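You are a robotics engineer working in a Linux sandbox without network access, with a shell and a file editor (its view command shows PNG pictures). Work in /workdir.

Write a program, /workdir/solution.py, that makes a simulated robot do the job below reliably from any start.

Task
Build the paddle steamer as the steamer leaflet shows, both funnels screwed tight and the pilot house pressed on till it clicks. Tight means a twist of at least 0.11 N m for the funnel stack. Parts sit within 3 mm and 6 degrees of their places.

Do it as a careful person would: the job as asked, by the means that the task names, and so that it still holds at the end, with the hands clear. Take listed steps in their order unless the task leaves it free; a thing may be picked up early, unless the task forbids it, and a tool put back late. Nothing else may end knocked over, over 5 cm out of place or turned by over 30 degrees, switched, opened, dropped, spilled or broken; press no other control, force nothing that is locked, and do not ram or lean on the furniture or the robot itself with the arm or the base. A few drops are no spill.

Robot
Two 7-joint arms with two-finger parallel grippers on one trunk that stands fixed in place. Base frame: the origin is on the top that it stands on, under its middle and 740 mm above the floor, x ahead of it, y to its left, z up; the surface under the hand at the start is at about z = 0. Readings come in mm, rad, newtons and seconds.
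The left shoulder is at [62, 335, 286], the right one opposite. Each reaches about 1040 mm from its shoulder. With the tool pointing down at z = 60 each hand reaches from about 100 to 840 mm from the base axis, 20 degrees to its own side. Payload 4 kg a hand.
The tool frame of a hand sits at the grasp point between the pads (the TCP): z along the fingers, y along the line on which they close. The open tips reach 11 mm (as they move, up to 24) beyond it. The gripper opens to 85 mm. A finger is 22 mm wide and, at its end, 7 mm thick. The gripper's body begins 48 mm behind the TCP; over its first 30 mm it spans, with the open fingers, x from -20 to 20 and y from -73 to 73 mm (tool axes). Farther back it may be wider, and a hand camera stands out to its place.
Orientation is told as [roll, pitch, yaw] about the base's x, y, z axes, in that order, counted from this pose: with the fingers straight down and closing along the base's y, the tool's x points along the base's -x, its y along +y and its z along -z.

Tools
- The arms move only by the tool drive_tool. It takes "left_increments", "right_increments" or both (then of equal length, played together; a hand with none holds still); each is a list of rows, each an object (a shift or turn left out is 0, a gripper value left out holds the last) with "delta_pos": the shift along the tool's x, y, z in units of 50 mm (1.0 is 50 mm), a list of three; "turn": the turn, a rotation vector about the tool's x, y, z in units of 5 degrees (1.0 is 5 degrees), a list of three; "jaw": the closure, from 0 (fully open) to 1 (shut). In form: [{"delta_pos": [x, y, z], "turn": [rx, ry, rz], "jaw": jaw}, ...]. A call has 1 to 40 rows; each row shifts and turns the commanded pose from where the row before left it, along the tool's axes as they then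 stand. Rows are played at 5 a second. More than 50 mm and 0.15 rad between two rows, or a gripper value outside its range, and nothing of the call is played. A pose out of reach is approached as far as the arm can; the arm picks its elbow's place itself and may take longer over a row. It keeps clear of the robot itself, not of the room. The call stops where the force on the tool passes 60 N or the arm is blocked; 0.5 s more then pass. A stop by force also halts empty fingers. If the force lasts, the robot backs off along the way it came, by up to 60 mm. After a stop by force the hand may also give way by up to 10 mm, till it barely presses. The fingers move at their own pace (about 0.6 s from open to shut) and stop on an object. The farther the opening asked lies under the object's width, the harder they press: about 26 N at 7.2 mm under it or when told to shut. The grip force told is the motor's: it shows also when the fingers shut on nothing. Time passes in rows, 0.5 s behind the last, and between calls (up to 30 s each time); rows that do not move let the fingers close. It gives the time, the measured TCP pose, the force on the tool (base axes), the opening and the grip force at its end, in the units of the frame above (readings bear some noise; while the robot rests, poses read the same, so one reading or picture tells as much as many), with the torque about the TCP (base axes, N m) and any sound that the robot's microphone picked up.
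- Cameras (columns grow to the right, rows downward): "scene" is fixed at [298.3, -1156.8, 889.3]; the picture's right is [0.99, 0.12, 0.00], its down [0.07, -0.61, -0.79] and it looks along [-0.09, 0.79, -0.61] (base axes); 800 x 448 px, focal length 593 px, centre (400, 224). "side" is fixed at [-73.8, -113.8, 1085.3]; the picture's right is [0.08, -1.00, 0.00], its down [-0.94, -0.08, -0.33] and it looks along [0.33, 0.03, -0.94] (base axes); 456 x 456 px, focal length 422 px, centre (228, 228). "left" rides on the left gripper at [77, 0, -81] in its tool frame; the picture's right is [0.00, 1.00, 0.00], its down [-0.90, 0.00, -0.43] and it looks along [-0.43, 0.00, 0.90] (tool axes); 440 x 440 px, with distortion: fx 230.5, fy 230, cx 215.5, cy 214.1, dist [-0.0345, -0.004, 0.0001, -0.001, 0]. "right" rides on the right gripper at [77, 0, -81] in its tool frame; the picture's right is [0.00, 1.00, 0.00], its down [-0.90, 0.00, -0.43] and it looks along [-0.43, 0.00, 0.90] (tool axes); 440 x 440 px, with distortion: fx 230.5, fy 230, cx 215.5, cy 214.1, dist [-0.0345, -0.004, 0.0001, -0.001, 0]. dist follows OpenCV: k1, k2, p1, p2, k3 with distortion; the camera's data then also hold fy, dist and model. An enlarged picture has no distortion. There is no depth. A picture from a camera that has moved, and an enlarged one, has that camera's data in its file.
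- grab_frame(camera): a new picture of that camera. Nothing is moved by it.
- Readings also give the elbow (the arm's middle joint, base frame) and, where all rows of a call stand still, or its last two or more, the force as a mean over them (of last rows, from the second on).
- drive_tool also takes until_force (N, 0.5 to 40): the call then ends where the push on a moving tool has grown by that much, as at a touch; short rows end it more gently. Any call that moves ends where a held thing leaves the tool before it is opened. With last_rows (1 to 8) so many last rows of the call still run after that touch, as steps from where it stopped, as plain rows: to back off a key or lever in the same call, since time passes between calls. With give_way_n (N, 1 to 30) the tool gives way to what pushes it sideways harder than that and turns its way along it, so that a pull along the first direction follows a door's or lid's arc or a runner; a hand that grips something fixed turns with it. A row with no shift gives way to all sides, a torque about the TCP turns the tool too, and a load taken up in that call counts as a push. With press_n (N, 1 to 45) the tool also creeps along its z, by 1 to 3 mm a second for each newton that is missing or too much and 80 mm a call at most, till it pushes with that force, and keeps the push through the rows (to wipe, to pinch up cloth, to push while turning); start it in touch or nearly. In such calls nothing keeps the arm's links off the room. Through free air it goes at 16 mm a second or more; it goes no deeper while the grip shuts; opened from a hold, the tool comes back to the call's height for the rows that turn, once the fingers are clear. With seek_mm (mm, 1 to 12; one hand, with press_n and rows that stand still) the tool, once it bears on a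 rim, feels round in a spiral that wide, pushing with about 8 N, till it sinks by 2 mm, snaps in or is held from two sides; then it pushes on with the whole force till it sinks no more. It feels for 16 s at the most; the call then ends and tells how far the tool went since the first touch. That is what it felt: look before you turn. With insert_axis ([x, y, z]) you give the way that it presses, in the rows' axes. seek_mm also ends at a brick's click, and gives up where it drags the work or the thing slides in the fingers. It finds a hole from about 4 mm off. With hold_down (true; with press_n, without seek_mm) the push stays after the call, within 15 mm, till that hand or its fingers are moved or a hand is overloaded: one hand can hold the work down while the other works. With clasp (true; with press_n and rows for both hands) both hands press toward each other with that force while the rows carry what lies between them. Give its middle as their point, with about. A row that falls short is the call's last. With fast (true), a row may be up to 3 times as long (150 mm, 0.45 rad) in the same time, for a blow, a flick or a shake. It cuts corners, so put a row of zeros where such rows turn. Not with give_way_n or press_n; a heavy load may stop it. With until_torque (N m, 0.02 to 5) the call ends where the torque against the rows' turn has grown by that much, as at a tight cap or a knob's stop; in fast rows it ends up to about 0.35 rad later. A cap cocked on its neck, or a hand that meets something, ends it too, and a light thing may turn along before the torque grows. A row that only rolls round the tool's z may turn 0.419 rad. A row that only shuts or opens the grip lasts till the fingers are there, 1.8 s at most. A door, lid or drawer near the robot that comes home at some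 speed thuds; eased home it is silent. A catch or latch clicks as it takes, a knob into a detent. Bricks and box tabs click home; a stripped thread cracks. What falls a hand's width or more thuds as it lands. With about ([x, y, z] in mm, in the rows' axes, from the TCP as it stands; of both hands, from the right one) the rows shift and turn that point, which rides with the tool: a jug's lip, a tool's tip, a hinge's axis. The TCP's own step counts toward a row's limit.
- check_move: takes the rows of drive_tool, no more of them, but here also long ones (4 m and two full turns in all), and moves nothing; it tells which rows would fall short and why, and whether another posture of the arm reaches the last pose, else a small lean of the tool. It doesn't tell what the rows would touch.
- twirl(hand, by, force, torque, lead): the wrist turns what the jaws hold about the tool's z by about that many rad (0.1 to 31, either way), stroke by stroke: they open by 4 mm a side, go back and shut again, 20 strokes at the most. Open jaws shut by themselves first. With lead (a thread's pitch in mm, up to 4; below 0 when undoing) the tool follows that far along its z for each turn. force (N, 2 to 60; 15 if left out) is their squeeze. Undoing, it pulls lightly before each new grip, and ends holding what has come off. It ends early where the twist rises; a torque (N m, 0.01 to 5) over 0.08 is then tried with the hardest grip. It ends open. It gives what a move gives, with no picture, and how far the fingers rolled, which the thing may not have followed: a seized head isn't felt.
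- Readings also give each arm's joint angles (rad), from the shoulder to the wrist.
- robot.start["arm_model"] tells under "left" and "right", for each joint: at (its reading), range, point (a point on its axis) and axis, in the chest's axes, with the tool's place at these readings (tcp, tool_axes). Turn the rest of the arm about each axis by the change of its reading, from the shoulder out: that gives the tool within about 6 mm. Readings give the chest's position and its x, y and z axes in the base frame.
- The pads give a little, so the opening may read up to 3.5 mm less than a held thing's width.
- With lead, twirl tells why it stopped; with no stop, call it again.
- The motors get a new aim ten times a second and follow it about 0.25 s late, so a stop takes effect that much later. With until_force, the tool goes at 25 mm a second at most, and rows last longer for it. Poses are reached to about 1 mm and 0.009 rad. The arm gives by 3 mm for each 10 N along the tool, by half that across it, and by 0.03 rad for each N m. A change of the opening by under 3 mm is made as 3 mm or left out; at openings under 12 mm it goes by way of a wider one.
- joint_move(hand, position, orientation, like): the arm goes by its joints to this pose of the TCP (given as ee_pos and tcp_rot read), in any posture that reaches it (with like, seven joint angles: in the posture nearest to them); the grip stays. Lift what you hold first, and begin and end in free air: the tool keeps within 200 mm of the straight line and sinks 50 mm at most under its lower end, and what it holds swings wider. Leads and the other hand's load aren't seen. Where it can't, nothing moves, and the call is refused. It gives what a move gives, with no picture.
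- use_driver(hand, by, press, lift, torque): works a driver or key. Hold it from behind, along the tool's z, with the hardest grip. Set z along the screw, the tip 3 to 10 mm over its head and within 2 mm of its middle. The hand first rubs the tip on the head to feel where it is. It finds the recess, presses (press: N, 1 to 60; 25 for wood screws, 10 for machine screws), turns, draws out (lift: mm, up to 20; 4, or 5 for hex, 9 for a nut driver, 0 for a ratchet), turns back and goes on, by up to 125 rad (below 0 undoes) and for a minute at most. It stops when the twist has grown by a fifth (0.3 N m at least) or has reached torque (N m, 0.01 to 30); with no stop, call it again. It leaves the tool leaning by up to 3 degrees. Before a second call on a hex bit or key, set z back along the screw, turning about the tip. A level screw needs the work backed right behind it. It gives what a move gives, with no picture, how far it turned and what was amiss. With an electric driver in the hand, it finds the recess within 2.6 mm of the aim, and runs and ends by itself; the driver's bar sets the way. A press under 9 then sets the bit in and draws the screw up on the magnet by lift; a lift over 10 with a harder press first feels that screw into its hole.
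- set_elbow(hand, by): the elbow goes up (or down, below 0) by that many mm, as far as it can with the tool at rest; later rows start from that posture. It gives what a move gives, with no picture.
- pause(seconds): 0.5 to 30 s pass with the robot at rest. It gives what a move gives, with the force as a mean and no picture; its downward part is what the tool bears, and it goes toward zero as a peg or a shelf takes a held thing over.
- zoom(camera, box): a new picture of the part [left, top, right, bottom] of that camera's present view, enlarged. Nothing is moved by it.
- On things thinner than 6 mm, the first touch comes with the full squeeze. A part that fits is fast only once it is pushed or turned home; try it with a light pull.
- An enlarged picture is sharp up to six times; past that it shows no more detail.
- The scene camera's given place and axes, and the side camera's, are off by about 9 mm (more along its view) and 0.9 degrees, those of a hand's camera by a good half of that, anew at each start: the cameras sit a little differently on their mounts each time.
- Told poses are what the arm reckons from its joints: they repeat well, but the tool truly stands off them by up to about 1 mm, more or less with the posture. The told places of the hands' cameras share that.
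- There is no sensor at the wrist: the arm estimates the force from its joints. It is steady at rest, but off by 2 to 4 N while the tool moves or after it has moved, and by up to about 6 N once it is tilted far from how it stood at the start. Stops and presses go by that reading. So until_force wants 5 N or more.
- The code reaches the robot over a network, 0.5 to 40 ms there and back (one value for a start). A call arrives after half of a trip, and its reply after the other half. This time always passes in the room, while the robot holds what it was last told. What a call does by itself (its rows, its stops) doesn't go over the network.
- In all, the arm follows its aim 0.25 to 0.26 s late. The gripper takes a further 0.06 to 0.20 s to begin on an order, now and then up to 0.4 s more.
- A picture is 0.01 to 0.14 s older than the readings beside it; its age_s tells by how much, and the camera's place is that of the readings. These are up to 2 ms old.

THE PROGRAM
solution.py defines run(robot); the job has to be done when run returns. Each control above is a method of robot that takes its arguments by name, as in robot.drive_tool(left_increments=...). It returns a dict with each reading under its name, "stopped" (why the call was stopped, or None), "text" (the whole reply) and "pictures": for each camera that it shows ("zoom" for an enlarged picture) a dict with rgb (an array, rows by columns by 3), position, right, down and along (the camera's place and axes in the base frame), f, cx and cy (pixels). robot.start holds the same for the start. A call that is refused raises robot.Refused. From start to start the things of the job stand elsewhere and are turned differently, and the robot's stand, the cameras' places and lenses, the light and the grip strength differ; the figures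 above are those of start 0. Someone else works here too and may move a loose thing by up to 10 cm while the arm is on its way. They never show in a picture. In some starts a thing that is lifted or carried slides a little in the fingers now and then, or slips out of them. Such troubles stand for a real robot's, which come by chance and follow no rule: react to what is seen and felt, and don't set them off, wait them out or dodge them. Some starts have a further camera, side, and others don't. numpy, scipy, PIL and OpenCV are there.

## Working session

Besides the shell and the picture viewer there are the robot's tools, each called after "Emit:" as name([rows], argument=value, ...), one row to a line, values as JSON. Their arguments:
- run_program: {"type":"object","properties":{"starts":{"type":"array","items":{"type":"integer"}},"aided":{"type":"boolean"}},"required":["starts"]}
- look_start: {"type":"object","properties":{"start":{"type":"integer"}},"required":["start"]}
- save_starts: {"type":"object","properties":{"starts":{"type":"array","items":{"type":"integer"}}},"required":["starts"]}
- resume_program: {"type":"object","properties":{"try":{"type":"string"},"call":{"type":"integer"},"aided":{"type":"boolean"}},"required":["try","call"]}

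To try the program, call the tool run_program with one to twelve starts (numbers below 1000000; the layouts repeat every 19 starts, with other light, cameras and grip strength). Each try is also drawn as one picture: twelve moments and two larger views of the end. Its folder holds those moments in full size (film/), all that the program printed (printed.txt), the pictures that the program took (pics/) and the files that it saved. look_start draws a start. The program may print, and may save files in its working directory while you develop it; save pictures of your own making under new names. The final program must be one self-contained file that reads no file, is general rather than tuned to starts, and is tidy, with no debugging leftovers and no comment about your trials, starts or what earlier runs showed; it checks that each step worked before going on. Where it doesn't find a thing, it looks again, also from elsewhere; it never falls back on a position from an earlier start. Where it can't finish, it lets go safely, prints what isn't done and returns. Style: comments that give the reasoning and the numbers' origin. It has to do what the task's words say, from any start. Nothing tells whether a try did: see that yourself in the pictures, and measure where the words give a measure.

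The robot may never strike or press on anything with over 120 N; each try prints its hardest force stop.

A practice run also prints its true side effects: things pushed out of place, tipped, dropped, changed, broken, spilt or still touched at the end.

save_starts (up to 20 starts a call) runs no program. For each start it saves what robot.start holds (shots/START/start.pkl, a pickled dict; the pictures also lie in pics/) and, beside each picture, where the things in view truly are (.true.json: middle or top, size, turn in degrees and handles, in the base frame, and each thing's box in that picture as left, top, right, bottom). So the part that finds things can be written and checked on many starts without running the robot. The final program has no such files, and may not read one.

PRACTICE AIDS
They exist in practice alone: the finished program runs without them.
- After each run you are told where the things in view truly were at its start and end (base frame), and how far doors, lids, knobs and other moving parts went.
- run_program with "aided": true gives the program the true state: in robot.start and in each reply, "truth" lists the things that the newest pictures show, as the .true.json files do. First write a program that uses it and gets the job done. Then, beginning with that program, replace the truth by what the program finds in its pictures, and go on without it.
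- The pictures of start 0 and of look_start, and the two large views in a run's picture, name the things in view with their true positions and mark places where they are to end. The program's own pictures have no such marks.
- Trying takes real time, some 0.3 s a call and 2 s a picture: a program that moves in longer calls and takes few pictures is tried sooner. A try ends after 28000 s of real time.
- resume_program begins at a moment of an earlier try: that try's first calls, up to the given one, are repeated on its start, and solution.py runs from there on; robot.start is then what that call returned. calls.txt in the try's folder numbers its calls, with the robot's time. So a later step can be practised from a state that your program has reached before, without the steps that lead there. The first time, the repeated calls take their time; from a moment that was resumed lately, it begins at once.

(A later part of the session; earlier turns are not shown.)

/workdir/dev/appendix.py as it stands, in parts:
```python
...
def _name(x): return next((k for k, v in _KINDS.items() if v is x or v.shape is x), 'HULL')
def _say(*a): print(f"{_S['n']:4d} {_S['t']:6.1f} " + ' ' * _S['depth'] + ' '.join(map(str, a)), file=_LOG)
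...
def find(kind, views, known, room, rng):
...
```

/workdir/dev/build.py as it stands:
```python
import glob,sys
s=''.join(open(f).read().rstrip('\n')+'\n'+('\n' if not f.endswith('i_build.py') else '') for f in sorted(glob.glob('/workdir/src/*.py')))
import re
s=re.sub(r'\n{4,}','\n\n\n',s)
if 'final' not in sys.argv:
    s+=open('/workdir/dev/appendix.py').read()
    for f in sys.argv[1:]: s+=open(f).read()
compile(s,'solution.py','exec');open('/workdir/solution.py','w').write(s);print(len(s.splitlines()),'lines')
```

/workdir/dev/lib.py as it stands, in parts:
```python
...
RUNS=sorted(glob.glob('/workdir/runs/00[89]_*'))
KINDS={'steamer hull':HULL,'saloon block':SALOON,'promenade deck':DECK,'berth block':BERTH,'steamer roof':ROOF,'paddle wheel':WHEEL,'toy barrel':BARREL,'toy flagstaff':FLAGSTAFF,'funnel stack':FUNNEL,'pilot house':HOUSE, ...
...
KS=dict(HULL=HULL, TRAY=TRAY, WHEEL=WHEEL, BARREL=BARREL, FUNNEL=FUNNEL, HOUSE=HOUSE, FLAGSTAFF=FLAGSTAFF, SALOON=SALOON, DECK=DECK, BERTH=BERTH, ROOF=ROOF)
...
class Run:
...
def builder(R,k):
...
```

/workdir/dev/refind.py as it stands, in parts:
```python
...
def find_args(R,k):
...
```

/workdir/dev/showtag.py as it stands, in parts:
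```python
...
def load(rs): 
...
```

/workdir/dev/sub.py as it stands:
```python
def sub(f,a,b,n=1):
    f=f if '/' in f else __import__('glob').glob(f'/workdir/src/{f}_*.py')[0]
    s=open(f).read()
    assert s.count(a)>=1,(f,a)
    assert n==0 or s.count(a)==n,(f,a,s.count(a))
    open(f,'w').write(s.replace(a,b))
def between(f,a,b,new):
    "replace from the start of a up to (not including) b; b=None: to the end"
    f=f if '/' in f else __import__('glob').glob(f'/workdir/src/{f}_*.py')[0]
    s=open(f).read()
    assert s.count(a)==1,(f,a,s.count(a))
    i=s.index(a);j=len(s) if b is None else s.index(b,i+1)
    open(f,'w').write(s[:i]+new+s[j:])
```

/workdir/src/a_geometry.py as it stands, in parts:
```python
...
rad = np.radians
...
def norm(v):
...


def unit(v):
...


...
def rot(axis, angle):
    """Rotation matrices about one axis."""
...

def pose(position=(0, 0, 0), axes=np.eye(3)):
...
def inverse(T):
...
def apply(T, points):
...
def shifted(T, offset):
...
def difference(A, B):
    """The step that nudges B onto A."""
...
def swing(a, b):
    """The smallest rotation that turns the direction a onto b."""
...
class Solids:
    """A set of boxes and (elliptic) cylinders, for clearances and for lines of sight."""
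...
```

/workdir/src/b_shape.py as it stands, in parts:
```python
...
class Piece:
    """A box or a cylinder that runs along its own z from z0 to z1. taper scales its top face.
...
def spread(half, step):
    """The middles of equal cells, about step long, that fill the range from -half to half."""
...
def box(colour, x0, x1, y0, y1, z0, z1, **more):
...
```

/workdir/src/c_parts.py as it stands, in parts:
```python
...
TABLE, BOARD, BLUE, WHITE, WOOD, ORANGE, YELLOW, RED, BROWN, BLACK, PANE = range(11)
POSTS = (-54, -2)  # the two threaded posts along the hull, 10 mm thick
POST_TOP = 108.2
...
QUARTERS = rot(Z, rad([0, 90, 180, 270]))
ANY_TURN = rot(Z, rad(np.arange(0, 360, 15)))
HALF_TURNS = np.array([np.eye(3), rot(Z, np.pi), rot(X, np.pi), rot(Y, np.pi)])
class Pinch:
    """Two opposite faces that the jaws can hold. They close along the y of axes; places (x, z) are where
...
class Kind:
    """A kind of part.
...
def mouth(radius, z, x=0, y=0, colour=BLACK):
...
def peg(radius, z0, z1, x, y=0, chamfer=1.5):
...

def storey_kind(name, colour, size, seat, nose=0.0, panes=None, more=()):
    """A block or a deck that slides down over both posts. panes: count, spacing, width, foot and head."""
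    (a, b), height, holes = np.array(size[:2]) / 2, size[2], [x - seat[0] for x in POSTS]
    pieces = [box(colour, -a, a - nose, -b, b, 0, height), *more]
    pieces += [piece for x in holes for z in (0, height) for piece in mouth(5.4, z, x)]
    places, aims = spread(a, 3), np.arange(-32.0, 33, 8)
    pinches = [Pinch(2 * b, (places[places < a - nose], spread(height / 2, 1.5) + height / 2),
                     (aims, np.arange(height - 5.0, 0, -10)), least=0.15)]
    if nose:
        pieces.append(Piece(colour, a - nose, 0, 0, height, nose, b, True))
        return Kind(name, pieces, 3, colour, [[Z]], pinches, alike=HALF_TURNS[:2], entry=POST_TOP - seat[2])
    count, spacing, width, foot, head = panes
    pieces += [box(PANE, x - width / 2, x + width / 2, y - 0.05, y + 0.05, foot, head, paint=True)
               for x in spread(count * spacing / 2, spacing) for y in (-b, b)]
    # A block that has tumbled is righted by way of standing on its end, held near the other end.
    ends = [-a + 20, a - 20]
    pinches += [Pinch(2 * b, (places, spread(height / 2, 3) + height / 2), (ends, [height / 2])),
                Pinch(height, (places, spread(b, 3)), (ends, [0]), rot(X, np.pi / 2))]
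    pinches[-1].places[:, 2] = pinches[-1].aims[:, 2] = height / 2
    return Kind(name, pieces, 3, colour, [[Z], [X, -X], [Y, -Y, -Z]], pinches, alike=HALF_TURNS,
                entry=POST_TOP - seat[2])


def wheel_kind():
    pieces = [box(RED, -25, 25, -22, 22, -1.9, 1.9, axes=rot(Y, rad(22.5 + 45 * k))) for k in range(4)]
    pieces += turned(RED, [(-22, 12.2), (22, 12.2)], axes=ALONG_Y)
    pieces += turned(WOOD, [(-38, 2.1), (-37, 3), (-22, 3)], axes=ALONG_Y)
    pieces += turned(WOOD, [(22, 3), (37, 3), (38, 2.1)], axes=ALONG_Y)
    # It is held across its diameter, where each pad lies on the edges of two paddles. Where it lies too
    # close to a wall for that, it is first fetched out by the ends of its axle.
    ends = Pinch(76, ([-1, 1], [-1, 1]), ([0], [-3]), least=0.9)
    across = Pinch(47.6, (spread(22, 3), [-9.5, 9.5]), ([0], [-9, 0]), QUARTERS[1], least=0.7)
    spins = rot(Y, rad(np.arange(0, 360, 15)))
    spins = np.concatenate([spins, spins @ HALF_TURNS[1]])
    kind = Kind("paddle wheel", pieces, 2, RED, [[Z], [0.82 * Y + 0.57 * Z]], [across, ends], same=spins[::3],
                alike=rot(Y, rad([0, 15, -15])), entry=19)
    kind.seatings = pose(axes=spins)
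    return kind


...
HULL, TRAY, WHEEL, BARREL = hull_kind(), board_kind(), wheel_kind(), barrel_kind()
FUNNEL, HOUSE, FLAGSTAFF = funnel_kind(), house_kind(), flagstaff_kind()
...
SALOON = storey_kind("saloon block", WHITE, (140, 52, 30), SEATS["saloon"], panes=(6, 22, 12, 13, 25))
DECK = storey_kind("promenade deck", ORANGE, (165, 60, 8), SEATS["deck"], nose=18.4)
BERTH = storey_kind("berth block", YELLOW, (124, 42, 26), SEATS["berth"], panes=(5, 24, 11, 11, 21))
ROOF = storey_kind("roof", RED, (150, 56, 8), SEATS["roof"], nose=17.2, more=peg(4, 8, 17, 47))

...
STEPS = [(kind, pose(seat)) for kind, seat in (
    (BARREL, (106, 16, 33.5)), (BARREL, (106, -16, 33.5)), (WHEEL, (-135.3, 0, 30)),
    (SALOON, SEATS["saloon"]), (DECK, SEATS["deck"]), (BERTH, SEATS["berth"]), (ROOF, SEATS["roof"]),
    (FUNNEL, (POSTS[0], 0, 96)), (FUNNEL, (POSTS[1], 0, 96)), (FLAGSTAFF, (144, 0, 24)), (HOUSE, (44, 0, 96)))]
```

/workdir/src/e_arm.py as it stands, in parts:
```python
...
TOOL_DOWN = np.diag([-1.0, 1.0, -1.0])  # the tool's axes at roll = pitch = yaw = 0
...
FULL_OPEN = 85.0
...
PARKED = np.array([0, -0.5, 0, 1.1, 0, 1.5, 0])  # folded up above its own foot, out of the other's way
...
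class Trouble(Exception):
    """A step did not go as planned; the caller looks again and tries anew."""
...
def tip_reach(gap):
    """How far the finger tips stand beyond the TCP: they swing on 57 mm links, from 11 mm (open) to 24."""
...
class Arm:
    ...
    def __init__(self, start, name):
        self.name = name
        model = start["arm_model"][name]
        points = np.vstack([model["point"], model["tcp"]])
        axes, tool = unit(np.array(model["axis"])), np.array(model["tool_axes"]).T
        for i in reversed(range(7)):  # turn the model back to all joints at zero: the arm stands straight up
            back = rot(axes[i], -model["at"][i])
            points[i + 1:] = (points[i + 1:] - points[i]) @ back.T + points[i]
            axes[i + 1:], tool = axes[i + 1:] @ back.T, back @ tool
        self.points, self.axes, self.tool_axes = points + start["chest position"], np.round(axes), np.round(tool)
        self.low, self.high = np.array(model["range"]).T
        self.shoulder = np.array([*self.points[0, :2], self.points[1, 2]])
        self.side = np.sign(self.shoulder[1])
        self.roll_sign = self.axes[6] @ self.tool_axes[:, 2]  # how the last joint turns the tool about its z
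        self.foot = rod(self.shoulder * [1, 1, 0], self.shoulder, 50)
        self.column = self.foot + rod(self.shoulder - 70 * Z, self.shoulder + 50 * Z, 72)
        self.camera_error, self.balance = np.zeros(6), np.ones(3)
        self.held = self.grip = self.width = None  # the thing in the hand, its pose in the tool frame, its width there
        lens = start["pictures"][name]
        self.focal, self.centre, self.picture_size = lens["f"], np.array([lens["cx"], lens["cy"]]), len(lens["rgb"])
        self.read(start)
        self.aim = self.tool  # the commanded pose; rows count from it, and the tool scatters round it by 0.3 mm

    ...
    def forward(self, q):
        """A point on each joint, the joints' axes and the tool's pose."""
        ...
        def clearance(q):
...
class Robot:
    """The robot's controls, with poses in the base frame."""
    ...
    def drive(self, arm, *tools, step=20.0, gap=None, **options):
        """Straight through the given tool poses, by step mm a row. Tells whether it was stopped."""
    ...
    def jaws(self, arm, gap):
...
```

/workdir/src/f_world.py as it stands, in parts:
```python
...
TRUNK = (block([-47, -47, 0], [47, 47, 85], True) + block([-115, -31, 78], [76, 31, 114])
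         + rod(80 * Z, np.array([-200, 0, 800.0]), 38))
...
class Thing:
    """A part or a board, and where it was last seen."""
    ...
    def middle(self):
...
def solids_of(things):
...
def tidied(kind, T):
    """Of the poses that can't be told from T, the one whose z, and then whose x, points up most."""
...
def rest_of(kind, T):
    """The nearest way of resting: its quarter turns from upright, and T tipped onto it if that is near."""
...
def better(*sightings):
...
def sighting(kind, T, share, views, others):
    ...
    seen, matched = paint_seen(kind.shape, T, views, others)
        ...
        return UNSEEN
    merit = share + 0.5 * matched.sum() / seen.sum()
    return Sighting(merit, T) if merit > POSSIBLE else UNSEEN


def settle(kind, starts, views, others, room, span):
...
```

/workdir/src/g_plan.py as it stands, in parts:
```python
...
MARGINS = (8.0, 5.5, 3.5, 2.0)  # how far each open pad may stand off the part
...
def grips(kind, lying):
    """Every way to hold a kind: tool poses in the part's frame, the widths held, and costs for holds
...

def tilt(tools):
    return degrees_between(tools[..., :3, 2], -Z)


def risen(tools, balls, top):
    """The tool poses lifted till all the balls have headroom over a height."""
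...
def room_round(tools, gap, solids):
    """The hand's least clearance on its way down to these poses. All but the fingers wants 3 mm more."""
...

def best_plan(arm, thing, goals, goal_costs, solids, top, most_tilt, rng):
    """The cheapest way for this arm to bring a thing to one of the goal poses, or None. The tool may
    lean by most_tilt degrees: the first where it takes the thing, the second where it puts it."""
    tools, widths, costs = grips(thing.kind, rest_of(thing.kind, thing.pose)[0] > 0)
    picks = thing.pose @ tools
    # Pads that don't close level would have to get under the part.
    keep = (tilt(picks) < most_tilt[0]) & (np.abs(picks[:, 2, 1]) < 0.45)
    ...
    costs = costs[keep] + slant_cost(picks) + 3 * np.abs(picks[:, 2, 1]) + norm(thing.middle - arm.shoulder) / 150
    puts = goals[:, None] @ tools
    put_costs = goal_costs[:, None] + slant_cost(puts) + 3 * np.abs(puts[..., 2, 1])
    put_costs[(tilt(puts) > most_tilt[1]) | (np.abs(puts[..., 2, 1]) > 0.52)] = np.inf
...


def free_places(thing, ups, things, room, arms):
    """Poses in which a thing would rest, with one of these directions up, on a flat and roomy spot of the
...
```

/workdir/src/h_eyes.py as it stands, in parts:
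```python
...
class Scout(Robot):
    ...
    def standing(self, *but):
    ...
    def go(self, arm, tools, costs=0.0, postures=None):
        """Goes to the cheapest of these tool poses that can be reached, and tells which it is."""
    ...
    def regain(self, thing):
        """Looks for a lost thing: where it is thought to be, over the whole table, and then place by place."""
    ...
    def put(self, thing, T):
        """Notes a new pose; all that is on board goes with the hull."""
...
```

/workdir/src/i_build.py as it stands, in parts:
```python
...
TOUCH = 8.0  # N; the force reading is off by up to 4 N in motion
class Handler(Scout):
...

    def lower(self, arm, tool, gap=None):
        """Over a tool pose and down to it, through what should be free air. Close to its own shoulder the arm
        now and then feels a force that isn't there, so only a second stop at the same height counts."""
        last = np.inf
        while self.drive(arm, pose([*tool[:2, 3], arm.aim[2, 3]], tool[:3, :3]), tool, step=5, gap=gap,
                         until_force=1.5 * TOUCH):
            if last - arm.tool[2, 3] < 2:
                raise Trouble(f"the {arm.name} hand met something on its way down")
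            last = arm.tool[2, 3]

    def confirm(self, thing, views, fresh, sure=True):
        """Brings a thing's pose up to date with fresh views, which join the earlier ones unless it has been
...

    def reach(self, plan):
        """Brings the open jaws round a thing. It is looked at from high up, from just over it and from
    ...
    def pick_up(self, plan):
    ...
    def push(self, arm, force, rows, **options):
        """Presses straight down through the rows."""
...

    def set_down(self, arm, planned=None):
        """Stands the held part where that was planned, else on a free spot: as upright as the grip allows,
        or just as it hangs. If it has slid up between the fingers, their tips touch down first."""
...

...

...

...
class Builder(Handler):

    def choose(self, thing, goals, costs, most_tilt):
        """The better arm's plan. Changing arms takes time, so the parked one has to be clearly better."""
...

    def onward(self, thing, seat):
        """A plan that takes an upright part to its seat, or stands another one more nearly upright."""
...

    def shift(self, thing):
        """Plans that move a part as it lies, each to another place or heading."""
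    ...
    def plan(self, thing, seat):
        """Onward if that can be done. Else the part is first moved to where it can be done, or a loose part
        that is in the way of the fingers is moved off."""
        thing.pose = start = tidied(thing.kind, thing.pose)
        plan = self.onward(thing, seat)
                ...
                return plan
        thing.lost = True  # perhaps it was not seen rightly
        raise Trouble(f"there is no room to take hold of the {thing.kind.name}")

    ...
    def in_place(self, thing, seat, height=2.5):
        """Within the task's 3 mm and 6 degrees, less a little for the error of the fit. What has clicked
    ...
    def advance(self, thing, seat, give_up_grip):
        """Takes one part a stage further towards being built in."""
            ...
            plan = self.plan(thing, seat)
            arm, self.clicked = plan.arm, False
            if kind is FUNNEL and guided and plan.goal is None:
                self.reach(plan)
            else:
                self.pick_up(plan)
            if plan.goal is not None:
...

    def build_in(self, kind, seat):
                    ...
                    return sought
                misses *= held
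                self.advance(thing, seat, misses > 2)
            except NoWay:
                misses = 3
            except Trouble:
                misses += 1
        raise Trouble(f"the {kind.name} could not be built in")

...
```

```bash
cd /workdir && cp -r src /tmp/src_022 && python3 - <<'EOF'
import sys; sys.path.insert(0,'dev')
from sub import *
between('c','def storey_kind','def wheel_kind','''def storey_kind(name, colour, size, seat, nose=0.0, panes=None, peg_at=None):
    """A block or a deck that slides down over both posts. panes: count, spacing, width, foot and head."""
    (a, b), height, holes = np.array(size[:2]) / 2, size[2], [x - seat[0] for x in POSTS]
    pieces = [box(colour, -a, a - nose, -b, b, 0, height)]
    pieces += [piece for x in holes for z in (0, height) for piece in mouth(5.4, z, x)]
    # It is held by its sides, near its middle. One that has tumbled is righted by way of standing
    # on its end, held near the other end.
    places, ends = spread(a - nose / 2, 3) - nose / 2, [20 - a, a - nose / 2 - 20]
    pinches = [Pinch(2 * b, (places, spread(height / 2, 1.5) + height / 2),
                     ([*range(-32, 33, 8), *ends], np.arange(height - 5.0, 0, -10)), least=0.15),
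               Pinch(height, (places, spread(b, 3)), (ends, [0, 8 - b, b - 8]), rot(X, np.pi / 2), lying=True)]
    pinches[-1].places[:, 2] = pinches[-1].aims[:, 2] = height / 2
    rests, same, alike = [[Z], [X, -X], [Y, -Y, -Z]], HALF_TURNS[:1], HALF_TURNS
    if panes:
        count, spacing, width, foot, head = panes
        pieces += [box(PANE, x - width / 2, x + width / 2, y - 0.05, y + 0.05, foot, head, paint=True)
                   for x in spread(count * spacing / 2, spacing) for y in (-b, b)]
    else:
        pieces.append(Piece(colour, a - nose, 0, 0, height, nose, b, True))
        rests, same, alike = [[Z], [X], [Y, -Y]], HALF_TURNS[::2], HALF_TURNS[:2]
    if peg_at:  # upside down, it lies on that peg and its stern
        pieces += peg(4, height, height + 9, peg_at)
        rests[2].append(unit(9 / (a + peg_at) * X - Z))
        same, alike = HALF_TURNS[:1], HALF_TURNS
    return Kind(name, pieces, 3, colour, rests, pinches, same, alike, entry=POST_TOP - seat[2])


''')
sub('c','nose=17.2, more=peg(4, 8, 17, 47))','nose=17.2, peg_at=47)')
sub('c','alike=rot(Y, rad([0, 15, -15])), entry=19)','alike=rot(Y, rad([0, 15, -15])), entry=36)')
sub('f','''    merit = share + 0.5 * matched.sum() / seen.sum()
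''','''    merit = share + 0.5 * matched.sum() / seen.sum()
    if kind is ROOF and seen[WOOD] > 30 and matched[WOOD] < 0.1 * seen[WOOD]:  # only its peg tells which side is up
        merit -= 0.25
''')
sub('e','''        lens = start["pictures"][name]
''','''        self.tried = []  # the tool poses in which it has gone for things
        lens = start["pictures"][name]
''')
sub('g','''def best_plan(arm, thing, goals, goal_costs, solids, top, most_tilt, rng):
    """The cheapest way for this arm to bring a thing to one of the goal poses, or None. The tool may
    lean by most_tilt degrees: the first where it takes the thing, the second where it puts it."""
    tools, widths, costs = grips(thing.kind, rest_of(thing.kind, thing.pose)[0] > 0)
    picks = thing.pose @ tools
''','''def best_plan(arm, thing, holds, goals, goal_costs, solids, top, most_tilt, rng):
    """The cheapest way for this arm to bring a thing to one of the goal poses, or None. The tool may
    lean by most_tilt degrees: the first where it takes the thing, the second where it puts it."""
    tools, widths, costs = holds
    picks = thing.pose @ tools
''')
sub('g','''    puts = goals[:, None] @ tools
''','''    for tried in arm.tried:  # if the part is still there, that way has failed, and perhaps this arm will again
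        change = difference(picks, tried)
        costs += 0.7 * (norm(change[:, :3]) < 60) + (norm(change / np.repeat([12, 0.35], 3)) < 1)
    puts = goals[:, None] @ tools
''')
sub('g','''def tilt(tools):
''','''def touches(thing):
    """Like grips, but with the shut finger tips 10 mm over the top of the part as it lies."""
    shape = thing.kind.shape
    spots = apply(thing.pose, shape.points[shape.normals @ thing.pose[2, :3] > 0.6])
    spots = spots[np.argsort(norm((spots - thing.middle)[:, :2]))[:len(spots) // 2 + 1:len(spots) // 30 + 1]]
    axes = (ANY_TURN[:, None] @ rot(Y, rad([0, 20, -20])) @ TOOL_DOWN).reshape(-1, 3, 3)
    tools = (pose(spots[:, None] + 10 * Z, axes) @ pose(-tip_reach(0) * Z)).reshape(-1, 4, 4)
    costs = np.repeat(norm((spots - thing.middle)[:, :2]) / 15, len(axes))
    keep = room_round(tools, 2 * max(MARGINS), thing.solids) > 0
    return inverse(thing.pose) @ tools[keep], np.zeros(keep.sum()), costs[keep]


def tilt(tools):
''')
open('src/g_plan.py','a').write('''

def slid_places(thing, solids):
    """The poses that a part can be slid to in a straight line, and costs for being cramped there."""
    goals = shifted(thing.pose, np.concatenate([ANY_TURN[:, 0] * way for way in (20, 40, 70)]))
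    ways, corners = goals[:, :3, 3] - thing.pose[:3, 3], thing.corners + 2 * Z
    on_way = solids.clearance(corners + np.linspace(0, ways, 10)[:, :, None], reach=1).min(-1)
    # A pose is known only to a mm or so, and may seem to lie in what it leans on.
    goals = goals[(on_way > min(on_way[0, 0], 0) - 0.5).all(0)]
    tools, widths, _ = grips(thing.kind, True)
    useful = np.flatnonzero((tilt(thing.pose @ tools) < 47) & (np.abs((thing.pose @ tools)[:, 2, 1]) < 0.45))
    space = np.zeros(len(goals))
    for k in useful[::len(useful) // 60 + 1]:
        space += room_round(goals @ tools[k], min(widths[k] + 20, FULL_OPEN), solids)
    return goals, norm(goals[:, :3, 3] - thing.pose[:3, 3]) / 100 - space / 60
''')
between('i','    def choose(','    def onward(','''    def choose(self, thing, goals, costs, most_tilt, holds=None):
        """The better arm's plan. Changing arms takes time, so the parked one has to be clearly better."""
        holds = holds or grips(thing.kind, rest_of(thing.kind, thing.pose)[0] > 0)
        plans = [best_plan(arm, thing, holds, goals, costs + (np.abs(arm.joints - PARKED).max() < 0.2),
                           self.solids(arm, thing), self.top, most_tilt, self.rng) for arm in self.arms if len(goals)]
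        return min(filter(None, plans), key=lambda plan: plan.cost, default=None)

''')
sub('i','''        that is in the way of the fingers is moved off."""
''','''        that is in the way of the fingers is moved off, or else it is slid out from where it can't be held."""
''')
sub('i','''        thing.lost = True  # perhaps it was not seen rightly
''','''        if not any(self.shift(thing)):
            solids = self.room + self.arms[0].column + self.arms[1].column + solids_of(self.standing(thing))
            if plan := self.choose(thing, *slid_places(thing, solids), (25, 25), touches(thing)):
                return plan
        thing.lost = True  # perhaps it was not seen rightly
''')
sub('i','''            arm, self.clicked = plan.arm, False
''','''            arm, self.clicked = plan.arm, False
            arm.tried.append(plan.thing.pose @ plan.tool)
            if not plan.width:
                return self.slide(plan)
''')
sub('i','''    def set_down(self, arm, planned=None):
''','''    def slide(self, plan):
        """Draws a part along under the shut finger tips, which hold it better than the table does."""
        arm, way = plan.arm, plan.goal[:3, 3] - plan.thing.pose[:3, 3]
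        self.reach(plan)
        self.jaws(arm, 0)
        plan.thing.pose, plan.thing.lost = plan.goal, True
        self.push(arm, TOUCH, [{}] * 8 + [{"delta_pos": (way @ arm.tool[:3, :3] / 50 / 14).tolist()}] * 14)

    def set_down(self, arm, planned=None):
''')
between('i','    def lower(','    def confirm(','''    def lower(self, arm, tool, gap=None):
        """Over a tool pose and down to it, through what should be free air. Close to its own shoulder the arm
        feels up to 15 N that aren't there, so a stop counts only if a firmer try ends at the same height."""
        last, force = np.inf, 1.5 * TOUCH
        while self.drive(arm, pose([*tool[:2, 3], arm.aim[2, 3]], tool[:3, :3]), tool, step=5, gap=gap,
                         until_force=force):
            if last - arm.tool[2, 3] < 2:
                raise Trouble(f"the {arm.name} hand met something on its way down")
            last, force = arm.tool[2, 3], 2.5 * TOUCH

''')
sub('i','''                misses *= held
                self.advance(thing, seat, misses > 2)
            except NoWay:
                misses = 3
            except Trouble:
                misses += 1
''','''                if misses > 2 and not held:  # it may have been seen wrongly
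                    misses, thing.lost = 0, True
                else:
                    self.advance(thing, seat, misses > 2)
                    misses = 0
            except NoWay:
                misses = 3
            except Trouble:
                misses += 1
''')
EOF
sed -n '/def build_in/,/def steps_left/p' src/i_build.py
```

```text
    def build_in(self, kind, seat):
        """One step of the leaflet. Whatever goes wrong, it goes on from where the part then is.
        Tells whether anything had to be looked for."""
        thing = min((thing for thing in self.things if thing.kind is kind and thing.seat is None), key=lambda t: t.lost)
        misses, sought = 0, False
        for _ in range(14):
            try:
                for lost in (self.hull, thing):
                    if lost.lost:
                        sought = True
                        self.regain(lost)
                held = any(arm.held for arm in self.arms)
                if not held and self.in_place(thing, seat) and thing.fast == (kind in (FUNNEL, HOUSE)):
                    thing.seat = seat
                    self.put(self.hull, self.hull.pose)
                    return sought
                if misses > 2 and not held:  # it may have been seen wrongly
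                    misses, thing.lost = 0, True
                else:
                    self.advance(thing, seat, misses > 2)
                    misses = 0
            except NoWay:
                misses = 3
            except Trouble:
                misses += 1
        raise Trouble(f"the {kind.name} could not be built in")

    def steps_left(self):
```

```bash
cd /workdir && python3 - <<'EOF'
import sys; sys.path.insert(0,'dev')
from sub import *
between('i','''                for lost in (self.hull, thing):''','''            except NoWay:
                misses = 3''','''                held = any(arm.held for arm in self.arms)
                thing.lost |= misses > 2 and not held  # it may have been seen wrongly
                for lost in (self.hull, thing):
                    if lost.lost:
                        sought, misses = True, misses * held
                        self.regain(lost)
                if not held and self.in_place(thing, seat) and thing.fast == (kind in (FUNNEL, HOUSE)):
                    thing.seat = seat
                    self.put(self.hull, self.hull.pose)
                    return sought
                self.advance(thing, seat, misses > 2)
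                misses = 0
''')
sub('i','for _ in range(14):','for _ in range(18):')
EOF
cat > dev/t6.py <<'EOF'
# t6.py run state KIND: plan from a snapshot, step by step
import sys; sys.path.insert(0,'/workdir/dev')
from lib import *
def show(p):
    T=p.thing.pose@p.tool
    return f"{p.thing.kind.name[:4]} {p.arm.name[0]} c{p.cost:.1f} w{p.width:.0f} t{tilt(T):.0f}"+('' if p.goal is None else f">{tilt(p.goal@p.tool):.0f} r{rest_of(p.thing.kind,p.goal)[0]} d{norm((p.goal-p.thing.pose)[:3,3]):.0f}")
def chain(b,th,seat,n=7):
    row=[]
    for k in range(n):
        try: p=b.plan(th,seat)
        except Trouble as e: return row+['FAIL']
        row.append(show(p))
        if p.goal is None: return row
        p.thing.pose=tidied(p.thing.kind,p.goal)
    return row+['LOOP']
if __name__=='__main__':
    R=Run(sys.argv[1]); b=builder(R,int(sys.argv[2])); kind=KS[sys.argv[3]]
    th=[t for t in b.things if t.kind is kind and t.seat is None][0]; th.lost=False
    if len(sys.argv)>4: th.pose=find(*__import__('refind').find_args(R,int(sys.argv[4])),np.random.default_rng(0)).pose
    seat=[s for k,s in STEPS if k is kind][-1]
    t=time.time(); print(' | '.join(chain(b,th,seat)),f'{time.time()-t:.0f}s')
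EOF
python3 dev/t6.py 022_start87 1 ROOF; python3 dev/refind.py 022_start78 1398 80 022_start87 1152 021_start57 84; python3 dev/t6.py 022_start86 5 WHEEL
```

```text
roof r c6.8 w0 t20>20 r0 d40 | roof l c7.5 w56 t0 3s
1398 roof was [275.  16.  17.] now [275.  15.   8.] tilt174 merit 1.32 2s
80 roof was [ 224. -222.   24.] now [ 224. -222.   24.] tilt5 merit 1.33 5s
1152 roof was [ 167. -145.    9.] now [ 167. -145.    9.] tilt0 merit 1.44 2s
84 roof was [ 313. -361.   26.] now [ 313. -361.   26.] tilt2 merit 1.36 4s
FAIL 1s
```

```bash
cd /workdir && cat > dev/stress.py <<'EOF'

# ---- development only: lets go of parts in mid-air, to practise the recovery ----
_D = dict(rng=None, todo={})
def _drop(self, arm):
    _say('!! stress DROP', _name(arm.held.kind), (arm.tool @ arm.grip)[:3, 3].round())
    _D['todo'].pop(arm.held.kind)
    self.jaws(arm, min(arm.width + 12, 85)); self.jaws(arm, 0)
_bi, _fo, _sw = Builder.build_in, Handler.fit_on, Robot.swing_to
def build_in(self, kind, seat):
    if _D['rng'] is None:
        r = _D['rng'] = np.random.default_rng(int(abs(self.hull.pose[:3, 3].sum()) * 1000))
        for k in r.permutation(9)[:DROPS]:
            k = [BARREL, WHEEL, SALOON, DECK, BERTH, ROOF, FUNNEL, FLAGSTAFF, HOUSE][k]
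            _D['todo'][k] = 'flip' if k is ROOF and r.random() < FLIP else 'near' if r.random() < .7 else 'way'
    if _D['todo'].get(kind) == 'flip':
        _D['todo'].pop(kind); thing = next(t for t in self.things if t.kind is kind); _say('!! stress FLIP')
        with contextlib.suppress(Trouble):
            plan = self.choose(thing, *free_places(thing, [unit(X - .25 * Z)], self.standing(), self.room, self.arms), (62, 62))
            if plan: self.pick_up(plan); self.set_down(plan.arm, plan.goal); thing.lost = True
    return _bi(self, kind, seat)
def fit_on(self, arm, seat):
    if _D['todo'].get(arm.held.kind):
        r = _D['rng']; off = [r.uniform(-50, 50), r.uniform(-105, 105), 0]
        tools = self.hull.pose @ shifted(seat, off) @ arm.held.kind.seatings @ inverse(arm.grip); tools = risen(tools[tilt(tools) < 55], arm.balls, self.top)
        with contextlib.suppress(NoWay): self.go(arm, tools)
        _drop(self, arm)
    return _fo(self, arm, seat)
def swing_to(self, arm, goal):
    if arm.held and _D['todo'].get(arm.held.kind) == 'way':
        _sw(self, arm, arm.joints + (goal - arm.joints) * _D['rng'].uniform(.1, .9)); _drop(self, arm)
    return _sw(self, arm, goal)
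Builder.build_in, Handler.fit_on, Robot.swing_to = build_in, fit_on, swing_to
DROPS, FLIP = 5, .6
EOF
cat > dev/t7.py <<'EOF'
# t7.py seed count: planner coverage for parts lying at random near the hull
import sys; sys.path.insert(0,'/workdir/dev')
from lib import *
from t6 import chain
W=pickle.load(open('dev/worlds.pkl','rb'))
def truth_pose(t,K):
    R=rot(Z,rad(t['yaw']))
    if t['tilt']>20 and K is not WHEEL: R=R@rot(Y,rad(t['tilt']))
    return pose(np.array(t['centre'])-R@K.shape.middle,R)
def case(seed):
    rng=np.random.default_rng(seed); r=RUNS[rng.integers(len(RUNS))]
    n=int(r[-2:]);st=pickle.load(open(f'/workdir/shots/{n%19}/start.pkl','rb'))
    class Fake: start=st;Refused=KeyError
    B=Builder(Fake)
    for a in B.arms: a.joints=PARKED.copy();a.tool=a.forward(a.joints)[2]
    B.room=TRUNK+Solids(*[x[2:] for x in W[r][0]])
    for t in pickle.load(open(r+'/truth.pkl','rb')):
        K=KINDS.get(t['name'])
        if K: B.things.append(Thing(K,tidied(K,truth_pose(t,K))))
    B.hull=[t for t in B.things if t.kind is HULL][0]; step=rng.integers(len(STEPS))
    for K,seat in STEPS[:step+1]:
        th=[t for t in B.things if t.kind is K and t.seat is None][0]; th.seat=seat; th.pose=B.hull.pose@seat
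    th.seat=None; S=B.room+B.arms[0].column+B.arms[1].column+solids_of(B.standing(th))
    for _ in range(3000):
        ups=K.rests[rng.choice(len(K.rests),p=np.array([.6,.1,.3]) if len(K.rests)==3 and K.shape.radius>45 else None)]
        R=rot(Z,rng.uniform(0,6.3) if rng.random()<.6 else rng.normal(0,.15))@swing(ups[rng.integers(len(ups))],Z); R=B.hull.pose[:3,:3]@R
        c=apply(B.hull.pose,(seat[:3,3]*[1,1,0]+[rng.normal(0,70),rng.normal(0,80),0])[None])[0] if rng.random()<.8 else np.array([rng.uniform(60,600),rng.uniform(-600,700),0])
        T=pose(c*[1,1,0]-R@K.shape.middle*[1,1,0],R); T=shifted(T,-apply(T,K.shape.corners)[:,2].min()*Z)
        for z in (0,9,24):
            P=shifted(T,z*Z); pts=apply(P,np.vstack([K.shape.corners,K.shape.points]))
            if S.clearance(pts+.6*Z,reach=2).min()>0:
                if S.clearance(c*[1,1,0]+(z-1)*Z+QUARTERS[:,0]*3).max()<0: th.pose=P; return B,th,seat,n
                break
if __name__=='__main__':
    for seed in range(int(sys.argv[1]),int(sys.argv[1])+int(sys.argv[2])):
        B,th,seat,n=case(seed); t=time.time(); loc=apply(inverse(B.hull.pose),th.middle[None])[0]
        head=f"{seed} L{n%19} {th.kind.name[:4]} r{rest_of(th.kind,th.pose)[0]} at{th.middle.round()} hull{loc.round()}"
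        print(head,' | '.join(chain(B,th,seat)),f'{time.time()-t:.0f}s',flush=True)
EOF
export OMP_NUM_THREADS=1 OPENBLAS_NUM_THREADS=1; timeout 100 python3 dev/t7.py 0 12; python3 dev/build.py dev/stress.py; (nohup python3 dev/t7.py 100 400 > /tmp/bench_a.txt 2>&1 &)
```

```text
0 L16 funn r2 at[350. 122.  27.] hull[ 42. -53.  27.] funn l c7.9 w22 t30>30 r2 d102 | funn l c11.9 w22 t45>47 r1 d109 | funn r c10.6 w22 t28>60 r0 d29 | funn r c6.0 w26 t0 6s
1 L8 bert r1 at[246. 149.  62.] hull[ -44. -132.   62.] bert l c10.3 w42 t45>45 r0 d83 | bert r c7.0 w42 t0 3s
2 L15 padd r1 at[427. 504.  41.] hull[285. 222.  41.] padd l c9.3 w48 t10>45 r0 d249 | padd r c7.7 w48 t0 1s
3 L15 barr r0 at[457.  90.  15.] hull[  91. -146.   15.] barr l c6.1 w22 t0 1s
4 L13 pilo r1 at[376.   9.  14.] hull[ 60. 126.  14.] pilo l c10.9 w30 t26>60 r0 d41 | pilo r c6.6 w30 t0 1s
5 L12 funn r2 at[ 412. -295.   36.] hull[258.  94.  36.] funn r c7.0 w22 t30>30 r2 d13 | funn l c14.0 w22 t45>47 r1 d50 | funn r c10.7 w22 t28>60 r0 d29 | funn r c6.0 w26 t0 7s
6 L8 bert r0 at[402. 277.  13.] hull[-238. -185.   13.] bert l c5.9 w42 t0 1s
7 L17 roof r2 at[ 63. 468.  28.] hull[552. -67.  28.] FAIL 2s
8 L13 salo r0 at[376.  18.  15.] hull[ 53. 120.  15.] salo l c7.6 w52 t15 2s
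9 L8 flag r1 at[ 36. -84.  15.] hull[243.  -4.  15.] flag l c10.4 w5 t12>12 r1 d204 | flag r c11.0 w5 t35>55 r0 d37 | flag l c8.2 w14 t0 3s
10 L14 pilo r0 at[298.  78.  15.] hull[53. 67. 15.] pilo l c6.1 w30 t0 1s
11 L2 barr r1 at[311. 186.  35.] hull[69. 30. 35.] barr l c10.9 w22 t30>60 r0 d156 | barr r c7.2 w22 t0 2s
2321 lines
```

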